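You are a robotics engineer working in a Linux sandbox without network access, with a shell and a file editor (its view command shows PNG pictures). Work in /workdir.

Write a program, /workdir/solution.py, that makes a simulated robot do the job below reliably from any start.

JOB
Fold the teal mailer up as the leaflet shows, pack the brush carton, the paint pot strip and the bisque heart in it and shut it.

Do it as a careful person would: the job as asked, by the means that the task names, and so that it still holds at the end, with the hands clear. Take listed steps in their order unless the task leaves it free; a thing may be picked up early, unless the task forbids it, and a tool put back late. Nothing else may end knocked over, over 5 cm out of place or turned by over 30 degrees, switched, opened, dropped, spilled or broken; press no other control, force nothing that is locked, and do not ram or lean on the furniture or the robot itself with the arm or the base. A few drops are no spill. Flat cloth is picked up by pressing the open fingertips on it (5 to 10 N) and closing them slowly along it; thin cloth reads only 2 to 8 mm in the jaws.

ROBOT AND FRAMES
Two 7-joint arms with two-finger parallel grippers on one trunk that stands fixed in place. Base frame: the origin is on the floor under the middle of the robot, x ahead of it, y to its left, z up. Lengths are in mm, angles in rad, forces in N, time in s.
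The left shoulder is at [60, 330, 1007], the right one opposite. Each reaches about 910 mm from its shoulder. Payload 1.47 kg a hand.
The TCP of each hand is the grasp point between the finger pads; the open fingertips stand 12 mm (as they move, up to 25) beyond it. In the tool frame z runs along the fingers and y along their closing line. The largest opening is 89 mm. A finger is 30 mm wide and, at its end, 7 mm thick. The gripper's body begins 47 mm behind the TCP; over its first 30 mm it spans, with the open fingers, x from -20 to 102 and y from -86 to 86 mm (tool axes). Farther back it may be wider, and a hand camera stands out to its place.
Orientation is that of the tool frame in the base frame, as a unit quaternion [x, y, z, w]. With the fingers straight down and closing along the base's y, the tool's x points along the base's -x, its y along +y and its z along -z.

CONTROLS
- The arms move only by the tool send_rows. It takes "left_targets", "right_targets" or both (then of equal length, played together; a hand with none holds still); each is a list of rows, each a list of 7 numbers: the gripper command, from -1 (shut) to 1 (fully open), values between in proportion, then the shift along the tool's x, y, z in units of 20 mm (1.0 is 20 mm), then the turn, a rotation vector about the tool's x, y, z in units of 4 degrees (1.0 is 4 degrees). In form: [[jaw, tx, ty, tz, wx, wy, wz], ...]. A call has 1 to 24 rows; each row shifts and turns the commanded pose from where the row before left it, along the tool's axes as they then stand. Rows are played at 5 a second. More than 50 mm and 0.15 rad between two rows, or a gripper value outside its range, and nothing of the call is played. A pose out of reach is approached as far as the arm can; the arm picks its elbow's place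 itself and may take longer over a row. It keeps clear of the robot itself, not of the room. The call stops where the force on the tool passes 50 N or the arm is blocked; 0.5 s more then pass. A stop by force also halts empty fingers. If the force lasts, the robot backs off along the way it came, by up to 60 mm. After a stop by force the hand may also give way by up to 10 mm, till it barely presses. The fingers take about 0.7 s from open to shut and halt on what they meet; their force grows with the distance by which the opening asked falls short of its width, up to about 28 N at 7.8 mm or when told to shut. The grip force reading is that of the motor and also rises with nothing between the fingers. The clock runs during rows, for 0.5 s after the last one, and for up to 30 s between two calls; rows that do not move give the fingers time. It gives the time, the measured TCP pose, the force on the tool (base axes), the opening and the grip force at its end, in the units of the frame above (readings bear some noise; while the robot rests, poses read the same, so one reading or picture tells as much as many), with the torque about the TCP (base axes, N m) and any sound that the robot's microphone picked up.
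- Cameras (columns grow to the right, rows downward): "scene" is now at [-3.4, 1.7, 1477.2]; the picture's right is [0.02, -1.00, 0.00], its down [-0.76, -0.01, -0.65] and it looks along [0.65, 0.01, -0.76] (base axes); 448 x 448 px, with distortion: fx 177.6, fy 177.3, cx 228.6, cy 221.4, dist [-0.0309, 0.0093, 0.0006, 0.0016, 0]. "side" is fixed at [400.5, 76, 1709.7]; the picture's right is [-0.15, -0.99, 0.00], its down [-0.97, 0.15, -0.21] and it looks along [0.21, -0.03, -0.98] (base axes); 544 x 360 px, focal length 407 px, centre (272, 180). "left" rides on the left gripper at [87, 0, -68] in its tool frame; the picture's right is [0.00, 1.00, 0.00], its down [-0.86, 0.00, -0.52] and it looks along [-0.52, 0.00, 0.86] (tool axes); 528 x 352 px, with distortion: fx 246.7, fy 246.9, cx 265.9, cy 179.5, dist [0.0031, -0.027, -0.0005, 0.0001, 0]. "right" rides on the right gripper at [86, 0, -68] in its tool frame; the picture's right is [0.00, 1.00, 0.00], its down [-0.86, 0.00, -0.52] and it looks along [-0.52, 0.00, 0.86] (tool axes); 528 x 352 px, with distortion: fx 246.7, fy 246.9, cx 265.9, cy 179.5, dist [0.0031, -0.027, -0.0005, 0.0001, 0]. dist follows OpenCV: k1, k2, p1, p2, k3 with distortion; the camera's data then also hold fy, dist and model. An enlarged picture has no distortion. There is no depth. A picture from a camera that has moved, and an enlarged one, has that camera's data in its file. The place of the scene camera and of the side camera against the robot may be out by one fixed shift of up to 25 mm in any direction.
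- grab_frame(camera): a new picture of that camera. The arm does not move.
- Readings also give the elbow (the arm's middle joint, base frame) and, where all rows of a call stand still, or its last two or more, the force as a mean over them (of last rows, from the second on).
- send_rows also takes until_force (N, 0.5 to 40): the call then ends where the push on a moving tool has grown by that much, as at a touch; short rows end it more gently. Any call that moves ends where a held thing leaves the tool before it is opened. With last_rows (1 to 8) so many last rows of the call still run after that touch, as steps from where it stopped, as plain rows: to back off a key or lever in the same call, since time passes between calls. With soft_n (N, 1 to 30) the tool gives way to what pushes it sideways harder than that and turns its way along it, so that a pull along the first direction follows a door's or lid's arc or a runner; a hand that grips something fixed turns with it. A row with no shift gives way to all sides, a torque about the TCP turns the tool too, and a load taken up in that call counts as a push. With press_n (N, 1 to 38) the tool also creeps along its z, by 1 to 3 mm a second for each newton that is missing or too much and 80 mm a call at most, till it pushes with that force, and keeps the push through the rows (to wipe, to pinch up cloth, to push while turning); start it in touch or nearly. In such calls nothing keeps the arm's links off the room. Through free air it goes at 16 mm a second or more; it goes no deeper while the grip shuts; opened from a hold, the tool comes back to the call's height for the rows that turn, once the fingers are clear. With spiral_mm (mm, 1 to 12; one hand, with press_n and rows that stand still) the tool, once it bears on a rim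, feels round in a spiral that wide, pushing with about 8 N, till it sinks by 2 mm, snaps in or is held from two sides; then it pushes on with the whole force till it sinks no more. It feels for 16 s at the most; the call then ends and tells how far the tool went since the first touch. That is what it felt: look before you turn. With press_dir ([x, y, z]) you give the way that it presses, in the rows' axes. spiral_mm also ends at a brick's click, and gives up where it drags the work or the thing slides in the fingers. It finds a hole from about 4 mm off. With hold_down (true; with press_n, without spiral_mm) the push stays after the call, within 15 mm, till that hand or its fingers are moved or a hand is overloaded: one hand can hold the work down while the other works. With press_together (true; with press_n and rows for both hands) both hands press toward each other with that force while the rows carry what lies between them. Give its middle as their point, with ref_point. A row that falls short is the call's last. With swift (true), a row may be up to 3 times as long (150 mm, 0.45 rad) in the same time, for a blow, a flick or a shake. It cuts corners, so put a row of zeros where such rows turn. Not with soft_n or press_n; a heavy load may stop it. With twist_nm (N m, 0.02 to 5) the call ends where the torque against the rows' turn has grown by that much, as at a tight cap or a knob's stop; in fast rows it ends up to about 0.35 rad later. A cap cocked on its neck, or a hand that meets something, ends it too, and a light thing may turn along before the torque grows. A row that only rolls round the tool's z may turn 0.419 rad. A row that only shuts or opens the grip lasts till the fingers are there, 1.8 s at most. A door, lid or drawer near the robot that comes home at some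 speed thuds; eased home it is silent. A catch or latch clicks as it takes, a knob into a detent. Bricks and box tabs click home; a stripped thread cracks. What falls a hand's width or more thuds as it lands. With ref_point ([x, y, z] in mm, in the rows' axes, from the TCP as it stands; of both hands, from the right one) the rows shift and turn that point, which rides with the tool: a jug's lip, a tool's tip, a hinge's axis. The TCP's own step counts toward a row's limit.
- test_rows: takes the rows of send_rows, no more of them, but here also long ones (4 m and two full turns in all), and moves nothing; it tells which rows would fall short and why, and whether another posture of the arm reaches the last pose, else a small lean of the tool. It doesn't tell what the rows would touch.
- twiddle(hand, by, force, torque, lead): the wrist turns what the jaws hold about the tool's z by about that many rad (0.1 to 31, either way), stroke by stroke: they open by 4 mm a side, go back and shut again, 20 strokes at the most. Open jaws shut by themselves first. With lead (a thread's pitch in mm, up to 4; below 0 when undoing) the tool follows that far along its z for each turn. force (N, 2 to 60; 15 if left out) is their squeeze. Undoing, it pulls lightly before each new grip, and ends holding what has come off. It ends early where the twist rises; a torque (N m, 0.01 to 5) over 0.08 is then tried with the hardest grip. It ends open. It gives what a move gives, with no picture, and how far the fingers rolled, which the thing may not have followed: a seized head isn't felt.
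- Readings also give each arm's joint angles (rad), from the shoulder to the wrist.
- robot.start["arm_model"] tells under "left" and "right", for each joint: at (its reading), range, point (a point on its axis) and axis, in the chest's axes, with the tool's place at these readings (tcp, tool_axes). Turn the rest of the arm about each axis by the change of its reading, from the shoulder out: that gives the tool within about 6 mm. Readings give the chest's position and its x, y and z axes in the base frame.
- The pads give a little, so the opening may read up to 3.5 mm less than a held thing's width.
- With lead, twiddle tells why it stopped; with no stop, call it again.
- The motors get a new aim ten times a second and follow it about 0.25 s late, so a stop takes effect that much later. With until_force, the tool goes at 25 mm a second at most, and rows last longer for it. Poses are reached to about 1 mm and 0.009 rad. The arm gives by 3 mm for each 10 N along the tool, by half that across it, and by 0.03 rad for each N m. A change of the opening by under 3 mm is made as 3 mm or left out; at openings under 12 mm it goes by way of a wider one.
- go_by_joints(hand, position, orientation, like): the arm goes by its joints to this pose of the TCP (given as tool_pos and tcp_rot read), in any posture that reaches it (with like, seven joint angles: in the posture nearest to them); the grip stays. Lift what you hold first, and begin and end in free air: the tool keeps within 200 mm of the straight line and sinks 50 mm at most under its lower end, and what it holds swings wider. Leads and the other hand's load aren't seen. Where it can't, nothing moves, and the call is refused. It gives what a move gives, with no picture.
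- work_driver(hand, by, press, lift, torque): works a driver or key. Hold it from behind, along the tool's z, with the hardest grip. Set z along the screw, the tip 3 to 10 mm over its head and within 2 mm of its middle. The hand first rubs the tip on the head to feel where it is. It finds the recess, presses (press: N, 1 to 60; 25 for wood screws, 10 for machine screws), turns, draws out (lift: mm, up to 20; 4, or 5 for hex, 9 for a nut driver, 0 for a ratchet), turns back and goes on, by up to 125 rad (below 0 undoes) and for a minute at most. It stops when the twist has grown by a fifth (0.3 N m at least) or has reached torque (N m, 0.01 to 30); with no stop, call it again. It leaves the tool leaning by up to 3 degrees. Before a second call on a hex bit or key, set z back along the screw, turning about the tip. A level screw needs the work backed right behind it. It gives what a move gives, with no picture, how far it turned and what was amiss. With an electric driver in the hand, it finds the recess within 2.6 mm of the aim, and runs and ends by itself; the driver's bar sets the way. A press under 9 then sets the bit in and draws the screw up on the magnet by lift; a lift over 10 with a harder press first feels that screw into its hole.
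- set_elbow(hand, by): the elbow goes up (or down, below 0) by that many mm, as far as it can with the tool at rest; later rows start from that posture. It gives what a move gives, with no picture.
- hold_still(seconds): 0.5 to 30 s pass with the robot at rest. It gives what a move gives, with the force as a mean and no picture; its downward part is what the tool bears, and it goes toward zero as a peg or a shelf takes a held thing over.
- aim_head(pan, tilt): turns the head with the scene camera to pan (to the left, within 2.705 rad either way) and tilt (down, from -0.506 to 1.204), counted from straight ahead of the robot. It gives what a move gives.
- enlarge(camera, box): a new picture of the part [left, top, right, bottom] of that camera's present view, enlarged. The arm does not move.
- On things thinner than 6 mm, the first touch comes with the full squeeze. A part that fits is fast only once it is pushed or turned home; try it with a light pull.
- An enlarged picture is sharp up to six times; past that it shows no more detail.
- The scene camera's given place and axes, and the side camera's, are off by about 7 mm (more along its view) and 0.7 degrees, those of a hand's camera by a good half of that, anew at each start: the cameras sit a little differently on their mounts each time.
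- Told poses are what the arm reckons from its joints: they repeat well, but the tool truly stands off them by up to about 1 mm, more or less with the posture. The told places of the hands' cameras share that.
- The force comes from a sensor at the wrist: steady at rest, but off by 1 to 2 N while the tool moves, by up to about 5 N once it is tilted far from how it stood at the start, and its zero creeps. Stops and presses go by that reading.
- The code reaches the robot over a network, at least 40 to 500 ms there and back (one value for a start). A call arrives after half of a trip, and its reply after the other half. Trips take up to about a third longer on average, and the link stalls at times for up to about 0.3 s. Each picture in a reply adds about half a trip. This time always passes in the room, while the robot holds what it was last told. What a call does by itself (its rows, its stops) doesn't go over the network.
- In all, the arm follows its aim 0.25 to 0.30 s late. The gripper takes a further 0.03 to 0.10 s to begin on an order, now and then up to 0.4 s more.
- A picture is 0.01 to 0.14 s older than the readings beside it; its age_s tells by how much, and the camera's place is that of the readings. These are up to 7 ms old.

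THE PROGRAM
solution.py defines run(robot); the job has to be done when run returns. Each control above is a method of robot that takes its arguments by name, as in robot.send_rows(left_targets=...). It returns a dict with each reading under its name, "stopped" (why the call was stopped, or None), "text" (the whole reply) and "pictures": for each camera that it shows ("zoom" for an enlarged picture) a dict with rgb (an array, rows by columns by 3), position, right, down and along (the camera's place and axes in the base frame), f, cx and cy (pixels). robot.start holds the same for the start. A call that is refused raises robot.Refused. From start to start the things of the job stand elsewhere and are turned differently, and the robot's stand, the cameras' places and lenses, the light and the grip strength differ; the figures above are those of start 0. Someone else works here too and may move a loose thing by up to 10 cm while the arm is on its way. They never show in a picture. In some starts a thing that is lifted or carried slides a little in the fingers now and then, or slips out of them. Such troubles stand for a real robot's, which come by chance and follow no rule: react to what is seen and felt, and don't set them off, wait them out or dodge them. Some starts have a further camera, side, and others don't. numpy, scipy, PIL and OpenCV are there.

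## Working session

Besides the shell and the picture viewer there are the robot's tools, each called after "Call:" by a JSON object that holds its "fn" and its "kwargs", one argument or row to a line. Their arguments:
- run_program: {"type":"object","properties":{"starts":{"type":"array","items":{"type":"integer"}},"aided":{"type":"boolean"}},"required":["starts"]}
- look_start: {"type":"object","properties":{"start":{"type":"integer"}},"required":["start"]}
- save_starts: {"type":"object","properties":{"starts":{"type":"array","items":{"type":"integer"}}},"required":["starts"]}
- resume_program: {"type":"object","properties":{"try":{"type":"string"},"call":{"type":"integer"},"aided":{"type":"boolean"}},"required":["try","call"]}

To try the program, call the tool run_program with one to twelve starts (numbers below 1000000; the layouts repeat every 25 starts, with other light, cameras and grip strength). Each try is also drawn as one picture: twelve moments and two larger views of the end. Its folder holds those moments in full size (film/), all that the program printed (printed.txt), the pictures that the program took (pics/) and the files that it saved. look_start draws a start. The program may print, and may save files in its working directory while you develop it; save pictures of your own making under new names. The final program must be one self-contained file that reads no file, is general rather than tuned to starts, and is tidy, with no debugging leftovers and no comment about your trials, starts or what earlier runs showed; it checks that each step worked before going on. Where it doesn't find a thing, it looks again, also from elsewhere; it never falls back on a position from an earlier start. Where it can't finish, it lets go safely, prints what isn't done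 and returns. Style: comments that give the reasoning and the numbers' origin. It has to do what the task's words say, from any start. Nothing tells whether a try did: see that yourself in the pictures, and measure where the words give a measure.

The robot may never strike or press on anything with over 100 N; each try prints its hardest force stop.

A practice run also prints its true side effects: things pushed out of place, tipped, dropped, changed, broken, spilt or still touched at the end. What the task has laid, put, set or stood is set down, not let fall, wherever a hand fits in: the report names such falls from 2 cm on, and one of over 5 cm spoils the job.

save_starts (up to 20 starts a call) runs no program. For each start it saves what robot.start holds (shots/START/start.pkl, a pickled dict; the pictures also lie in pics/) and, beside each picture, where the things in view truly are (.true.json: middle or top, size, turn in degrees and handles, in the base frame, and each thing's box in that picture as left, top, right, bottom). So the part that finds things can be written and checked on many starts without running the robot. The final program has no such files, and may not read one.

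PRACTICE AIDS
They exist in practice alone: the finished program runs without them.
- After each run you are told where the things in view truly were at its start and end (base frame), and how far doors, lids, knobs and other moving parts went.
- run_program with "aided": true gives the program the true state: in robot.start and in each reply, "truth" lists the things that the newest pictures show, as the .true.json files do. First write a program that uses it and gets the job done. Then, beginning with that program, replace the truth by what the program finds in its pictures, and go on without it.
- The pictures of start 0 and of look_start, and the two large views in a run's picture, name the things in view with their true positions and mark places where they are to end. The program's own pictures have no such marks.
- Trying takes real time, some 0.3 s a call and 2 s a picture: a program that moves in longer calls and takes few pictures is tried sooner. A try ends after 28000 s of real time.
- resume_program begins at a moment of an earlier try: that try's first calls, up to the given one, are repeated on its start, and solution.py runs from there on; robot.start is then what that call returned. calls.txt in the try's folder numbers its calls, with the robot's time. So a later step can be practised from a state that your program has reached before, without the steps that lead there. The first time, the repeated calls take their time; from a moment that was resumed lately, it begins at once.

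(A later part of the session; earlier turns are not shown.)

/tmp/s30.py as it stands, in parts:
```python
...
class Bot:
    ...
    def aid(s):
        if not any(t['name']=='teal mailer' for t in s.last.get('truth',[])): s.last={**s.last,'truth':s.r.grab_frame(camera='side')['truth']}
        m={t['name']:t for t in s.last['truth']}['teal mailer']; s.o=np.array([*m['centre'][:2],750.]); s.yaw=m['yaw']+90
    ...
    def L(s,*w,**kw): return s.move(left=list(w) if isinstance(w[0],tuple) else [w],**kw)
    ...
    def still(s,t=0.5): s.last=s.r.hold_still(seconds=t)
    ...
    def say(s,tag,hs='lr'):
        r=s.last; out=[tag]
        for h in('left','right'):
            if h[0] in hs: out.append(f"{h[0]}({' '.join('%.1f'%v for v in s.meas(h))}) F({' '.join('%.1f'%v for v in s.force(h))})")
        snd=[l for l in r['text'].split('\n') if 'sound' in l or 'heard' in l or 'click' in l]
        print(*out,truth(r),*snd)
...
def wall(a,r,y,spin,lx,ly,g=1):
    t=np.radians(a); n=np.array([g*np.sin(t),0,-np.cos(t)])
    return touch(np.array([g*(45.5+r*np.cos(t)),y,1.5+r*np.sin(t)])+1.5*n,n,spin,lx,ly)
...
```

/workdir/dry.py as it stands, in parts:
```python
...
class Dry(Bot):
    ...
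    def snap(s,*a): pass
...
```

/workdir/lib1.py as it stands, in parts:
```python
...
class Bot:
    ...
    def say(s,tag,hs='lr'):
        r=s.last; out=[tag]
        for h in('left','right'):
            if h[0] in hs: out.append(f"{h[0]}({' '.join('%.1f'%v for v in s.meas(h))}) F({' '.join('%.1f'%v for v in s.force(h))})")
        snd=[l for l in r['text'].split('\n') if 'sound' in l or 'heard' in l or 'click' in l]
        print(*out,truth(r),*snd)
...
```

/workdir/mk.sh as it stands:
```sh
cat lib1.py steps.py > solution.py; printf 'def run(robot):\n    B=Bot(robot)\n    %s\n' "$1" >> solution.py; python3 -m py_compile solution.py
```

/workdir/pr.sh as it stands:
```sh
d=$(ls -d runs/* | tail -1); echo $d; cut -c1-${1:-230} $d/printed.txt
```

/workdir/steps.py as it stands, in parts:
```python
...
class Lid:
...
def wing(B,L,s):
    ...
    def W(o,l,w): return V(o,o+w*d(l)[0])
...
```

```bash
cd /workdir && bash pr.sh 190 | head -86 | sed -E 's/ (lo|ro|lt|rt|li|ri)=[0-9-]+//g; s/ (lfe|rfe|lbe|rbe)=(89|90|-4|1|0|-1)\b//g; s/ t0//; s/, 75[12]\]/]/'
```

```text
runs/037_start12
touch l(106.0 114.2 -0.2) F(0.3 0.3 0.7) M[577, 56] -3 
touch r(106.6 -114.5 0.4) F(0.3 0.3 -0.2) M[577, 56] -3 
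dragged l(14.7 114.8 2.9) F(2.0 -0.1 4.3) r(24.6 -112.8 0.7) F(0.1 0.4 -0.8) M[497, 62] -3 
up l(93.0 112.9 59.4) F(0.1 0.3 -0.1) r(104.6 -114.3 60.4) F(0.8 -0.1 0.1) M[497, 62] -3 
[497.  62. 750.] -3.0
under l(152.6 55.1 24.4) F(0.3 0.2 -0.1) r(-107.6 -24.0 -7.7) F(-0.7 0.8 1.2) M[492, 62, 775] -3 t20 F=-2
rest l(152.4 54.7 24.4) F(0.2 0.0 -0.2) r(-107.4 -23.8 8.1) F(-0.0 0.5 -0.5) M[491, 62, 777] -2 t18 F=-1 lw=1
raised l(143.8 55.0 48.1) F(0.2 -0.1 -0.5) r(-107.1 -23.9 8.2) F(0.2 0.5 -0.7) M[484, 70, 775] -1 t19 F=-1 rfe=2 lw=1
SHORT right 9.1 [2.087, 1.306, -1.127, 2.431, 0.005, -0.499, -1.381] [-41.0, -55.8, 1061.9] []
hold r(-14.0 -9.6 15.2) F(-0.4 -1.7 22.9) M[489, 70] -3 F=1 B=30 LID=6 lw=21
B1 l(-27.8 55.0 79.5) F(4.0 -1.2 1.7) r(-14.0 -9.6 15.2) F(-1.8 -2.1 26.7) M[489, 70] -3 F=1 B=133 LID=3 T=-2 lw=9
free l(111.1 40.6 42.0) F(0.5 0.2 0.0) r(-14.0 -9.4 15.2) F(-0.3 -1.6 26.4) M[489, 70] -3 F=1 B=64 LID=1 T=-1 lw=9
B135 l(22.7 24.9 44.4) F(2.1 -0.5 0.7) r(-5.6 -17.0 15.3) F(-1.1 -2.2 28.8) M[489, 70] -3 F=1 B=132 LID=1 T=-1 lw=9
SHORT left 13.8 [-0.077, 0.318, 0.468, 2.236, 0.379, 0.525, -0.007] [197.0, 317.0, 1271.2] []
over l(14.7 25.3 36.1) F(8.5 -0.1 12.9) r(-5.6 -16.9 15.3) F(-1.8 -2.4 28.2) M[489, 70] -3 F=1 B=144 LID=-13 T=-1 lbe=-19 rbe=-19 lw=9
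SHORT right 17.9 [2.084, 1.279, -1.131, 2.438, -0.021, -0.496, -1.391] [-40.0, -57.1, 1070.0] []
free l(110.3 200.2 91.1) F(0.3 -0.2 0.0) r(-60.2 -19.4 70.6) F(-0.1 0.2 -0.1) M[487, 70] -3 F=1 B=76 lbe=-7 rbe=-7 lw=9
hold l(-3.5 44.6 4.4) F(-5.3 5.4 24.9) M[487, 70] -3 F=1 B=75 lbe=-7 rbe=-7 lw=9
F1 l(-1.4 43.4 4.5) F(-2.8 2.8 27.7) r(-50.4 -28.9 41.8) F(-3.3 0.1 -1.6) M[490, 69] -2 F=94 B=75 lbe=-7 lw=9
[1.693, 0.414, -0.848, 2.302, -1.665, 0.232, 2.63]
SHORT left 12.6 [-1.033, 0.901, 1.169, 2.405, -0.639, 0.328, -2.655] [225.9, 513.9, 1173.0] []
free l(-4.4 45.1 13.6) F(0.4 0.1 -0.2) r(-91.7 -29.7 9.0) F(-0.1 -0.1 0.2) M[489, 69] -2 F=46 B=75 lbe=-7 lw=9
hold l(22.8 57.2 6.8) F(-4.4 4.8 22.7) M[490, 69] -2 F=46 B=75 lbe=-7 lw=9
F135 l(23.4 56.6 6.8) F(-3.3 3.8 27.4) r(-21.2 -19.3 32.2) F(-3.4 0.8 0.9) M[492, 68] -1 F=129 B=75 lbe=-7 lw=9
over l(23.5 56.5 6.8) F(-2.9 3.6 27.3) r(-15.5 -19.1 28.6) F(-5.4 -1.3 5.9) M[492, 68] -1 F=137 B=75 lbe=-7 lw=9
SHORT left 13.9 [-1.152, 1.148, 1.133, 2.388, -0.845, 0.22, -2.688] [216.0, 562.9, 1107.1] []
free l(0.6 130.3 100.7) F(0.5 0.0 0.1) r(-100.0 -39.3 90.1) F(-0.1 0.3 0.4) M[491, 68] -1 F=71 T=-1 lbe=-7 lw=9
CALL 116.3
grab w2.8 r(-46.4 -27.5 18.2) F(0.4 0.2 1.5) M[490, 67] -1 F=90 B=73 rbe=-7
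carried r(-45.5 -28.0 18.1) F(0.7 -0.2 3.1) M[482, 83] 5 F=90 B=72 rbe=-7 lw=9
e45 l(31.7 110.9 20.4) F(1.9 0.0 -0.4) r(-47.0 -27.9 18.1) F(-0.1 0.0 3.8) M[480, 84] 6 t1 F=91 B=92 lbe=30 rbe=-7 lw=9
e82 l(21.0 93.9 20.5) F(0.6 1.4 0.4) r(-46.7 -28.3 18.1) F(-0.4 -0.8 3.8) M[480, 83] 5 F=90 B=88 lbe=72 rbe=-7 lw=9
e l(29.9 46.6 20.6) F(-0.4 0.6 0.7) r(-45.8 -28.5 18.0) F(0.1 -1.0 3.8) M[482, 83] 5 F=90 B=64 lbe=158 lw=9
free l(18.3 150.8 20.9) F(0.3 -0.0 0.1) M[481, 83] 5 F=90 B=64 lbe=80 rbe=-7
carried r(-45.9 -28.1 18.0) F(0.4 -1.0 3.5) M[481, 83] 5 F=90 B=64 lbe=80 rbe=-7
e45 l(-32.8 110.1 20.9) F(-1.1 0.2 -0.3) r(-45.3 -28.0 18.0) F(1.7 0.6 3.0) M[482, 83] 5 F=90 B=64 lfe=35 lbe=80 rbe=-7
e l(-25.6 47.2 20.9) F(1.4 1.2 -0.1) r(-46.0 -28.6 18.0) F(0.2 -0.9 3.7) M[481, 83] 5 F=90 B=64 lfe=165 lbe=80 rbe=-7
free l(-24.3 149.2 21.5) F(0.2 -0.1 -0.1) M[481, 83] 5 F=90 B=64 lfe=84 lbe=80 rbe=-7
grab w2.8 l(-47.4 27.8 16.9) F(0.5 0.4 0.4) M[481, 83] 6 F=90 B=66 lfe=84 lbe=80 lw=9
carried l(-45.3 28.3 16.9) F(0.2 0.3 0.7) M[483, 86] -28 F=90 B=67 lfe=84 lbe=80 rbe=-7
e45 l(-45.8 28.0 16.8) F(-1.4 0.6 0.0) r(31.6 -110.4 21.0) F(1.7 -0.6 0.0) M[481, 85] -29 t1 F=91 B=93 lfe=84 lbe=80 rbe=35
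e82 l(-44.9 28.3 17.2) F(0.7 1.0 0.4) r(20.5 -93.0 21.5) F(0.6 -0.5 0.4) M[483, 86] -28 F=90 B=86 lfe=84 lbe=80 rbe=77
e l(-45.0 28.3 17.1) F(1.2 1.2 0.7) r(29.8 -47.1 22.1) F(-0.5 -1.5 0.2) M[483, 86] -28 F=90 B=66 lfe=84 lbe=80 rbe=154
free r(17.2 -150.1 21.8) F(-0.1 -0.0 0.2) M[482, 85] -28 F=90 B=65 lfe=84 lbe=80 rbe=79
carried l(-45.3 28.1 16.9) F(0.4 0.1 0.3) M[482, 86] -10 F=90 B=66 lfe=84 lbe=80 rbe=79
e45 l(-45.0 28.0 16.8) F(2.1 0.7 0.4) r(-33.5 -108.7 21.7) F(-1.7 -0.4 0.0) M[483, 86] -9 F=90 B=66 lfe=84 rfe=34 lbe=80 rbe=79
e l(-45.9 27.9 16.7) F(-0.4 1.0 0.4) r(-25.1 -47.0 21.8) F(1.3 -0.8 -0.1) M[481, 85] -10 F=90 B=66 lfe=84 rfe=168 lbe=80 rbe=79
free r(-24.8 -150.0 21.4) F(0.0 -0.1 0.0) M[482, 86] -10 F=90 B=67 lfe=84 rfe=86 lbe=80 rbe=79
carried l(-44.9 28.3 16.9) F(-0.2 -0.3 2.8) M[482, 86] -25 F=90 B=67 lfe=84 rfe=86 lbe=80 rbe=79
nudged r(56.4 -65.7 25.2) F(5.4 -2.2 1.0) M[480, 86] -26 F=91 B=93 lfe=84 rfe=86 lbe=80 rbe=79
back l(-45.3 27.6 16.9) F(-0.0 0.3 0.6) r(-0.2 -188.9 100.7) F(0.0 -0.1 0.0) M[482, 85] -25 F=90 B=76 lfe=84 rfe=86 lbe=80
o88 l(-45.4 27.7 16.9) F(0.2 1.1 0.7) r(-8.1 -92.3 95.9) F(0.1 -0.6 -0.3) M[482, 85] -25 F=90 B=73 lfe=84 lbe=80 rbe=87
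shut w9.2 r(-8.3 -79.9 16.0) F(-0.7 0.6 2.6) M[482, 85] -25 F=90 B=72 lfe=84 lbe=80
press r(-0.9 -78.0 60.6) F(0.1 0.5 0.6) M[482, 85] -25 F=90 B=72 lfe=84 lbe=80 heard: click
press r(-0.5 -78.1 59.9) F(-0.4 -0.4 1.1) M[482, 85] -25 F=90 B=72 lfe=84 lbe=80
free l(-45.1 27.8 16.7) F(0.6 0.2 0.2) r(-9.9 -78.2 109.6) F(-0.1 0.0 -0.2) M[482, 85] -25 F=90 B=72 lfe=84 lbe=80
grab w2.8 r(-46.6 -27.7 17.0) F(-0.1 -0.0 2.7) M[481, 86] -25 F=90 B=72 lfe=84 lbe=80
carried r(-45.3 -27.8 17.1) F(0.6 0.9 3.2) M[481, 86] 25 F=90 B=72 lfe=84 lw=8
o88 l(-8.1 91.3 94.6) F(0.5 0.6 0.4) r(-45.3 -29.0 17.2) F(0.8 -0.9 3.2) M[482, 85] 25 F=90 lw=8
shut w9.2 l(-8.3 80.0 14.6) F(0.7 0.9 3.0) M[482, 85] 25 F=90
press l(0.5 78.0 60.4) F(0.6 0.7 1.4) M[481, 85] 25 F=90 lw=8 heard: click
press l(0.6 77.2 59.6) F(0.4 0.2 1.5) M[481, 85] 25 F=90 lw=8
free l(-10.4 78.6 109.7) F(0.5 -0.1 0.4) r(-45.3 -28.5 17.0) F(0.9 -0.3 0.1) M[481, 85] 25 F=90 lw=8
carried r(-45.4 -28.1 16.9) F(0.4 0.4 0.4) M[500, 135] -8 F=90 B=72
CALL 320.6
picked w83.2 f28.1 r(278.9 -275.5 10.2) F(0.1 0.5 -0.3) M[500, 135] -8 F=90 B=72 lw=8
over w83.2 r(6.9 -1.2 83.9) F(0.2 0.2 -0.5) M[500, 135] -8 F=90 B=72
above r(6.9 -0.5 21.0) F(0.3 -0.2 -0.4) M[500, 135] -8 F=90 B=72
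down None r(7.4 -0.5 8.8) F(0.5 0.6 -0.3) M[500, 135] -8 F=90 B=72
picked w75.6 f16.9 l(201.4 129.2 7.5) F(0.5 0.4 0.1) M[499, 135] -9 B=72 lw=8
over w75.6 l(-22.8 0.2 84.2) F(0.3 0.5 0.2) M[499, 135] -9 F=90 B=72
above l(-22.9 -1.0 18.7) F(0.5 0.6 2.5) M[499, 134] -9 F=90 B=72
down stopped in row 3 (left hand): the force on the tool changed by as much as was asked; the commanded pose now lies on the row's line, as far along as the tool got l(-23.0 -0.9 18.5) F(0.3
picked w49.2 f27.5 r(202.2 -391.4 6.7) F(0.6 0.6 0.0) M[499, 134] -9 F=90 B=72 T=-1 lw=8
over w49.2 r(-5.3 0.8 84.3) F(0.5 0.4 0.0) M[499, 134] -9 F=90 B=72
above r(-5.9 0.3 33.6) F(0.7 0.4 0.3) M[499, 134] -9 F=90 B=72
down None r(-5.9 1.0 23.4) F(0.1 0.1 3.7) M[499, 134] -9 F=90 B=72
packed l(-10.2 189.7 111.5) F(0.6 0.4 0.5) r(-9.4 -189.6 110.2) F(0.6 0.7 0.4) M[499, 134] -9 lw=8
CALL 397.9
clamp w3.2 l(53.6 50.2 95.5) F(0.5 -0.0 3.0) M[482, 130] -9 B=72 LID=10 T=-1 lw=1
w45 l(51.6 49.6 95.5) F(-2.1 0.5 4.4) r(44.9 -96.2 98.3) F(4.1 -2.0 1.8) M[477, 134] -12 LID=9 T=-1 lw=4 rw=30
w90 l(55.2 53.7 95.8) F(1.3 4.4 3.4) r(41.8 -80.0 96.4) F(-0.7 -3.2 1.2) M[485, 132] -8 LID=9 T=-1 lw=1 rw=95
SHORT right 8.9 [0.686, 0.496, -0.337, 2.082, 1.841, 1.103, -2.327] [213.0, -227.2, 1240.8] []
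SHORT right 13.2 [0.689, 0.52, -0.332, 2.044, 1.838, 1.094, -2.309] [217.2, -222.8, 1235.9] []
SHORT right 13.0 [0.688, 0.529, -0.328, 2.033, 1.845, 1.093, -2.306] [218.0, -222.0, 1234.9] []
```

```bash
cd /workdir
sed -n 1,50p runs/037_start12/calls.txt | tr '\n' ';'; sed -i "s/r=s.last; out=\[tag\]/r=s.last; out=['%.0f'%r.get('time',0),tag]/" lib1.py
```

```text
1 6.0 s send_rows;2 8.8 s send_rows;3 10.2 s send_rows;4 11.9 s send_rows;5 13.6 s send_rows;6 19.0 s send_rows;7 21.8 s send_rows;8 22.8 s send_rows;9 28.2 s send_rows;10 31.0 s send_rows;11 32.0 s send_rows;12 34.0 s send_rows;13 35.6 s send_rows;14 36.8 s send_rows;15 38.6 s send_rows;16 41.0 s send_rows;17 44.0 s send_rows;18 44.9 s send_rows;19 47.1 s send_rows;20 48.7 s send_rows;21 53.7 s send_rows;22 53.8 s grab_frame;23 57.6 s send_rows;24 63.0 s send_rows;25 64.8 s send_rows;26 64.9 s grab_frame;27 68.5 s send_rows;28 68.6 s grab_frame;29 70.6 s send_rows;30 70.7 s grab_frame;31 73.1 s send_rows;32 75.1 s send_rows;33 76.1 s send_rows;34 78.0 s send_rows;35 78.0 s grab_frame;36 83.5 s send_rows;37 87.7 s send_rows;38 88.5 s send_rows;39 90.7 s send_rows;40 92.3 s send_rows;41 93.9 s send_rows;42 97.7 s send_rows;43 97.8 s grab_frame;44 99.6 s send_rows;45 100.6 s send_rows;46 100.7 s grab_frame;47 101.9 s send_rows;48 104.4 s send_rows;49 106.0 s send_rows;50 109.5 s send_rows;
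```

```bash
cd /workdir && cat >> steps.py <<'E'
def dwelltest(B):
    B.aid(); W=lambda a,l:wall(a,46,25,360,l,25)
    for a,t in((135,0),(135,3),(135,10),(135,30),(150,1),(150,10),(150,30)):
        B.L(W(115,12),W(135,5),W(a,3),step=8,c=1); B.snap('left'); B.say(f'at {a}','l')
        if t: B.still(t); B.snap('left'); B.say(f'after {t}','l')
        B.L(W(135,5),W(115,12),W(95,20),W(78,23),W(64,28),step=10,c=1); B.snap('left'); B.say('  released',''); B.still(5); B.snap('left'); B.say('  +5s','')
    B.still(30); B.snap('left'); B.say('  +30s','')
E
bash mk.sh 'dwelltest(B)'
```

```text
(no output)
```

Call:
{"fn": "resume_program", "kwargs": {
  "try": "runs/037_start12",
  "call": 28,
  "aided": true
}}

```text
start 12: the program ran to its end; ended at 264 s after 56 calls; force stops 0; side effects: kit box is still touched; picture: runs/038_start12/film.png
truly, at the start (base frame, mm): teal mailer middle [577.0, 56.0, 751.0], turned -93.0 degrees; brush carton middle [738.0, -177.0, 758.0], turned 134.0 degrees; teal mailer inside top [581.0, 56.0, 753.0], turned -93.0 degrees; paint pot strip middle [717.0, 236.0, 758.0], turned -71.0 degrees; bisque heart middle [645.0, -281.0, 758.0], turned 4.0 degrees; teal mailer left front ear middle [511.0, 159.0, 751.0], turned to -0.0 degrees (shut 90.0, open 0.0); teal mailer front wall middle [504.0, 60.0, 751.0], turned to 0.0 degrees (shut 90.0, open 0.0); teal mailer right front ear middle [499.0, -39.0, 751.0], turned to -0.0 degrees (shut 90.0, open 0.0); teal mailer right inner wall middle [568.0, -119.0, 751.0], turned to -0.0 degrees (shut 90.0, open 0.0); teal mailer left outer wall middle [584.0, 168.0, 751.0], turned to -0.0 degrees (shut 90.0, open 0.0); teal mailer left wall top middle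 [585.0, 200.0, 751.0], turned to -0.0 degrees (shut 90.0, open 0.0); teal mailer right wall top middle [569.0, -88.0, 751.0], turned to -0.0 degrees (shut 90.0, open 0.0); teal mailer left inner wall middle [587.0, 231.0, 751.0], turned to -0.0 degrees (shut 90.0, open 0.0); teal mailer right outer wall middle [571.0, -56.0, 751.0], turned to -0.0 degrees (shut 90.0, open 0.0); drying fan plug middle [515.0, -422.0, 865.0], turned 0.0 degrees; teal mailer left back ear middle [655.0, 151.0, 751.0], turned to 0.0 degrees (shut 90.0, open 0.0)
truly, at the end (base frame, mm): teal mailer middle [488.0, 72.0, 751.0], turned -93.0 degrees; brush carton middle [738.0, -177.0, 758.0], turned 134.0 degrees; teal mailer inside top [492.0, 72.0, 753.0], turned -93.0 degrees; paint pot strip middle [717.0, 236.0, 758.0], turned -71.0 degrees; bisque heart middle [645.0, -281.0, 758.0], turned 4.0 degrees; teal mailer front wall middle [415.0, 75.0, 752.0], turned to 1.1 degrees (shut 90.0, open 0.0); teal mailer back wall middle [537.0, 70.0, 780.0], turned to 82.6 degrees (shut 90.0, open 0.0); teal mailer lid middle [547.0, 69.0, 852.0], turned to -0.5 degrees (shut 90.0, open 0.0); teal mailer left lid wing middle [548.0, 162.0, 852.0], turned to 8.5 degrees (shut 90.0, open 0.0); teal mailer left back ear middle [542.0, 169.0, 778.0], turned to -1.1 degrees (shut 90.0, open 0.0); teal mailer right front ear middle [412.0, -24.0, 752.0], turned to 1.1 degrees (shut 90.0, open 0.0); teal mailer right outer wall middle [483.0, -40.0, 752.0], turned to 0.2 degrees (shut 90.0, open 0.0); teal mailer right back ear middle [533.0, -30.0, 778.0], turned to -1.1 degrees (shut 90.0, open 0.0); teal mailer tuck flap middle [557.0, 69.0, 919.0], turned to -1.0 degrees (shut 90.0, open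 0.0); teal mailer right wall top middle [482.0, -72.0, 752.0], turned to -0.0 degrees (shut 90.0, open 0.0); teal mailer right lid wing middle [543.0, -23.0, 851.0], turned to 0.0 degrees (shut 90.0, open 0.0)
truly, parts that move: teal mailer left front ear turns from 90 (shut) to 0 (open) degrees: -0 at the start, -0 to -0 on the way, 0 at the end; teal mailer front wall turns from 90 (shut) to 0 (open) degrees: 0 at the start, -1.9 to 5.5 on the way, 1.1 at the end; teal mailer right front ear turns from 90 (shut) to 0 (open) degrees: -0 at the start, -0 to 1.8 on the way, 1.1 at the end; teal mailer right inner wall turns from 90 (shut) to 0 (open) degrees: -0 at the start, -0 to -0 on the way, -0 at the end; teal mailer left outer wall turns from 90 (shut) to 0 (open) degrees: -0 at the start, -0 to 0.2 on the way, 0.1 at the end; teal mailer left wall top turns from 90 (shut) to 0 (open) degrees: -0 at the start, -0 to -0 on the way, -0 at the end; teal mailer right wall top turns from 90 (shut) to 0 (open) degrees: -0 at the start, -0 to -0 on the way, -0 at the end; teal mailer left inner wall turns from 90 (shut) to 0 (open) degrees: -0 at the start, -0 to -0 on the way, -0 at the end
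3 t0 F=1 B=134 LID=1 T=-1 rfe=1 lw=9
85 after 3 l(22.9 24.8 43.0) F(1.6 -0.2 1.7) M[489, 70, 751] -3 t0 F=1 B=134 LID=1 T=-1 rfe=1 lw=9
88   released M[489, 70, 751] -3 t0 F=1 B=77 LID=1 T=-1 rfe=1 lw=9
93   +5s M[489, 71, 751] -3 t0 F=1 B=77 LID=1 T=-1 rfe=1 lw=9
96 at 135 l(22.9 25.1 42.7) F(1.6 -0.8 2.0) M[489, 71, 751] -3 t0 F=1 B=134 LID=1 T=-1 rfe=1 lw=9
107 after 10 l(22.8 25.1 42.6) F(1.5 -0.1 1.9) M[489, 71, 751] -3 t0 F=1 B=134 LID=1 T=-1 rfe=1 lw=9
109   released M[489, 71, 751] -3 t0 F=1 B=78 LID=1 T=-1 rfe=1 rbe=-0 lw=9
115   +5s M[489, 71, 751] -3 t0 F=1 B=78 LID=1 T=-1 rfe=1 rbe=-0 lw=9
118 at 135 l(22.5 24.1 43.2) F(1.2 -0.3 2.3) M[489, 71, 751] -3 t0 F=1 B=134 LID=1 T=-1 rfe=1 rbe=-0 lw=9
148 after 30 l(22.5 24.2 43.1) F(1.5 0.6 1.7) M[489, 71, 751] -3 t0 F=1 B=134 LID=1 T=-1 rfe=1 rbe=-0 lw=9
151   released M[489, 71, 751] -3 t0 F=1 B=78 LID=1 T=-1 rfe=1 lbe=-0 rbe=-0 lw=9
157   +5s M[489, 71, 751] -3 t0 F=1 B=78 LID=1 T=-1 rfe=1 lbe=-0 rbe=-0 lw=9
SHORT left 8.1 [-0.162, 0.351, 0.52, 2.196, 0.464, 0.597, -0.112] [205.9, 327.9, 1265.9] []
159 at 150 l(17.3 24.5 39.8) F(8.8 -1.9 6.0) M[489, 71, 751] -3 t0 F=1 B=140 LID=-7 T=-1 rfe=1 lbe=-9 rbe=-9 lw=9
161 after 1 l(16.5 24.6 39.2) F(8.1 -1.6 5.8) M[489, 71, 751] -3 t0 F=1 B=140 LID=-8 T=-1 rfe=1 lbe=-12 rbe=-12 lw=9
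164   released M[489, 71, 751] -3 t0 F=1 B=81 T=-1 rfe=1 lbe=-1 rbe=-1 lw=9
170   +5s M[489, 71, 751] -3 t0 F=1 B=81 T=-1 rfe=1 lbe=-1 rbe=-1 lw=9
SHORT left 7.9 [-0.192, 0.36, 0.548, 2.194, 0.45, 0.595, -0.106] [208.0, 331.2, 1265.1] []
172 at 150 l(17.3 24.5 39.5) F(7.9 -1.4 6.4) M[489, 71, 751] -3 t0 F=1 B=140 LID=-7 T=-1 rfe=1 lbe=-9 rbe=-9 lw=9
183 after 10 l(16.3 24.7 38.8) F(7.5 -1.3 6.0) M[489, 71, 751] -3 t0 F=1 B=140 LID=-8 T=-1 rfe=1 lbe=-12 rbe=-12 lw=9
186   released M[489, 71, 751] -3 t0 F=1 B=82 LID=-0 T=-1 rfe=1 lbe=-1 rbe=-1 lw=9
191   +5s M[489, 71, 751] -3 t0 F=1 B=82 LID=-0 T=-1 rfe=1 lbe=-1 rbe=-1 lw=9
SHORT left 7.8 [-0.187, 0.363, 0.541, 2.189, 0.454, 0.604, -0.106] [208.1, 330.9, 1265.2] []
194 at 150 l(17.5 24.6 39.1) F(8.5 -1.5 5.9) M[489, 72, 751] -3 t0 F=1 B=140 LID=-7 T=-1 rfe=1 lbe=-9 rbe=-9 lw=9
225 after 30 l(15.5 25.0 38.5) F(6.7 -0.4 6.5) M[488, 72, 751] -3 t0 F=1 B=141 LID=-8 T=-1 rfe=1 lbe=-12 rbe=-12 lw=8
228   released M[488, 72, 751] -3 t0 F=1 B=83 LID=-0 T=-1 rfe=1 lbe=-1 rbe=-1 lw=8
233   +5s M[488, 72, 751] -3 t0 F=1 B=83 LID=-0 T=-1 rfe=1 lbe=-1 rbe=-1 lw=8
264   +30s M[488, 72, 751] -3 t0 F=1 B=83 LID=-0 T=-1 rfe=1 lbe=-1 rbe=-1 lw=8
```

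```bash
cd /workdir && ls
```

```text
__pycache__
body.py
chk.py
dry.py
lib0.py
lib1.py
mk.sh
model.py
mont.py
pics
pr.sh
runs
shots
solution.py
start0
steps.py
t1.py
t2.py
t3.py
t4.py
v
vis.py
```

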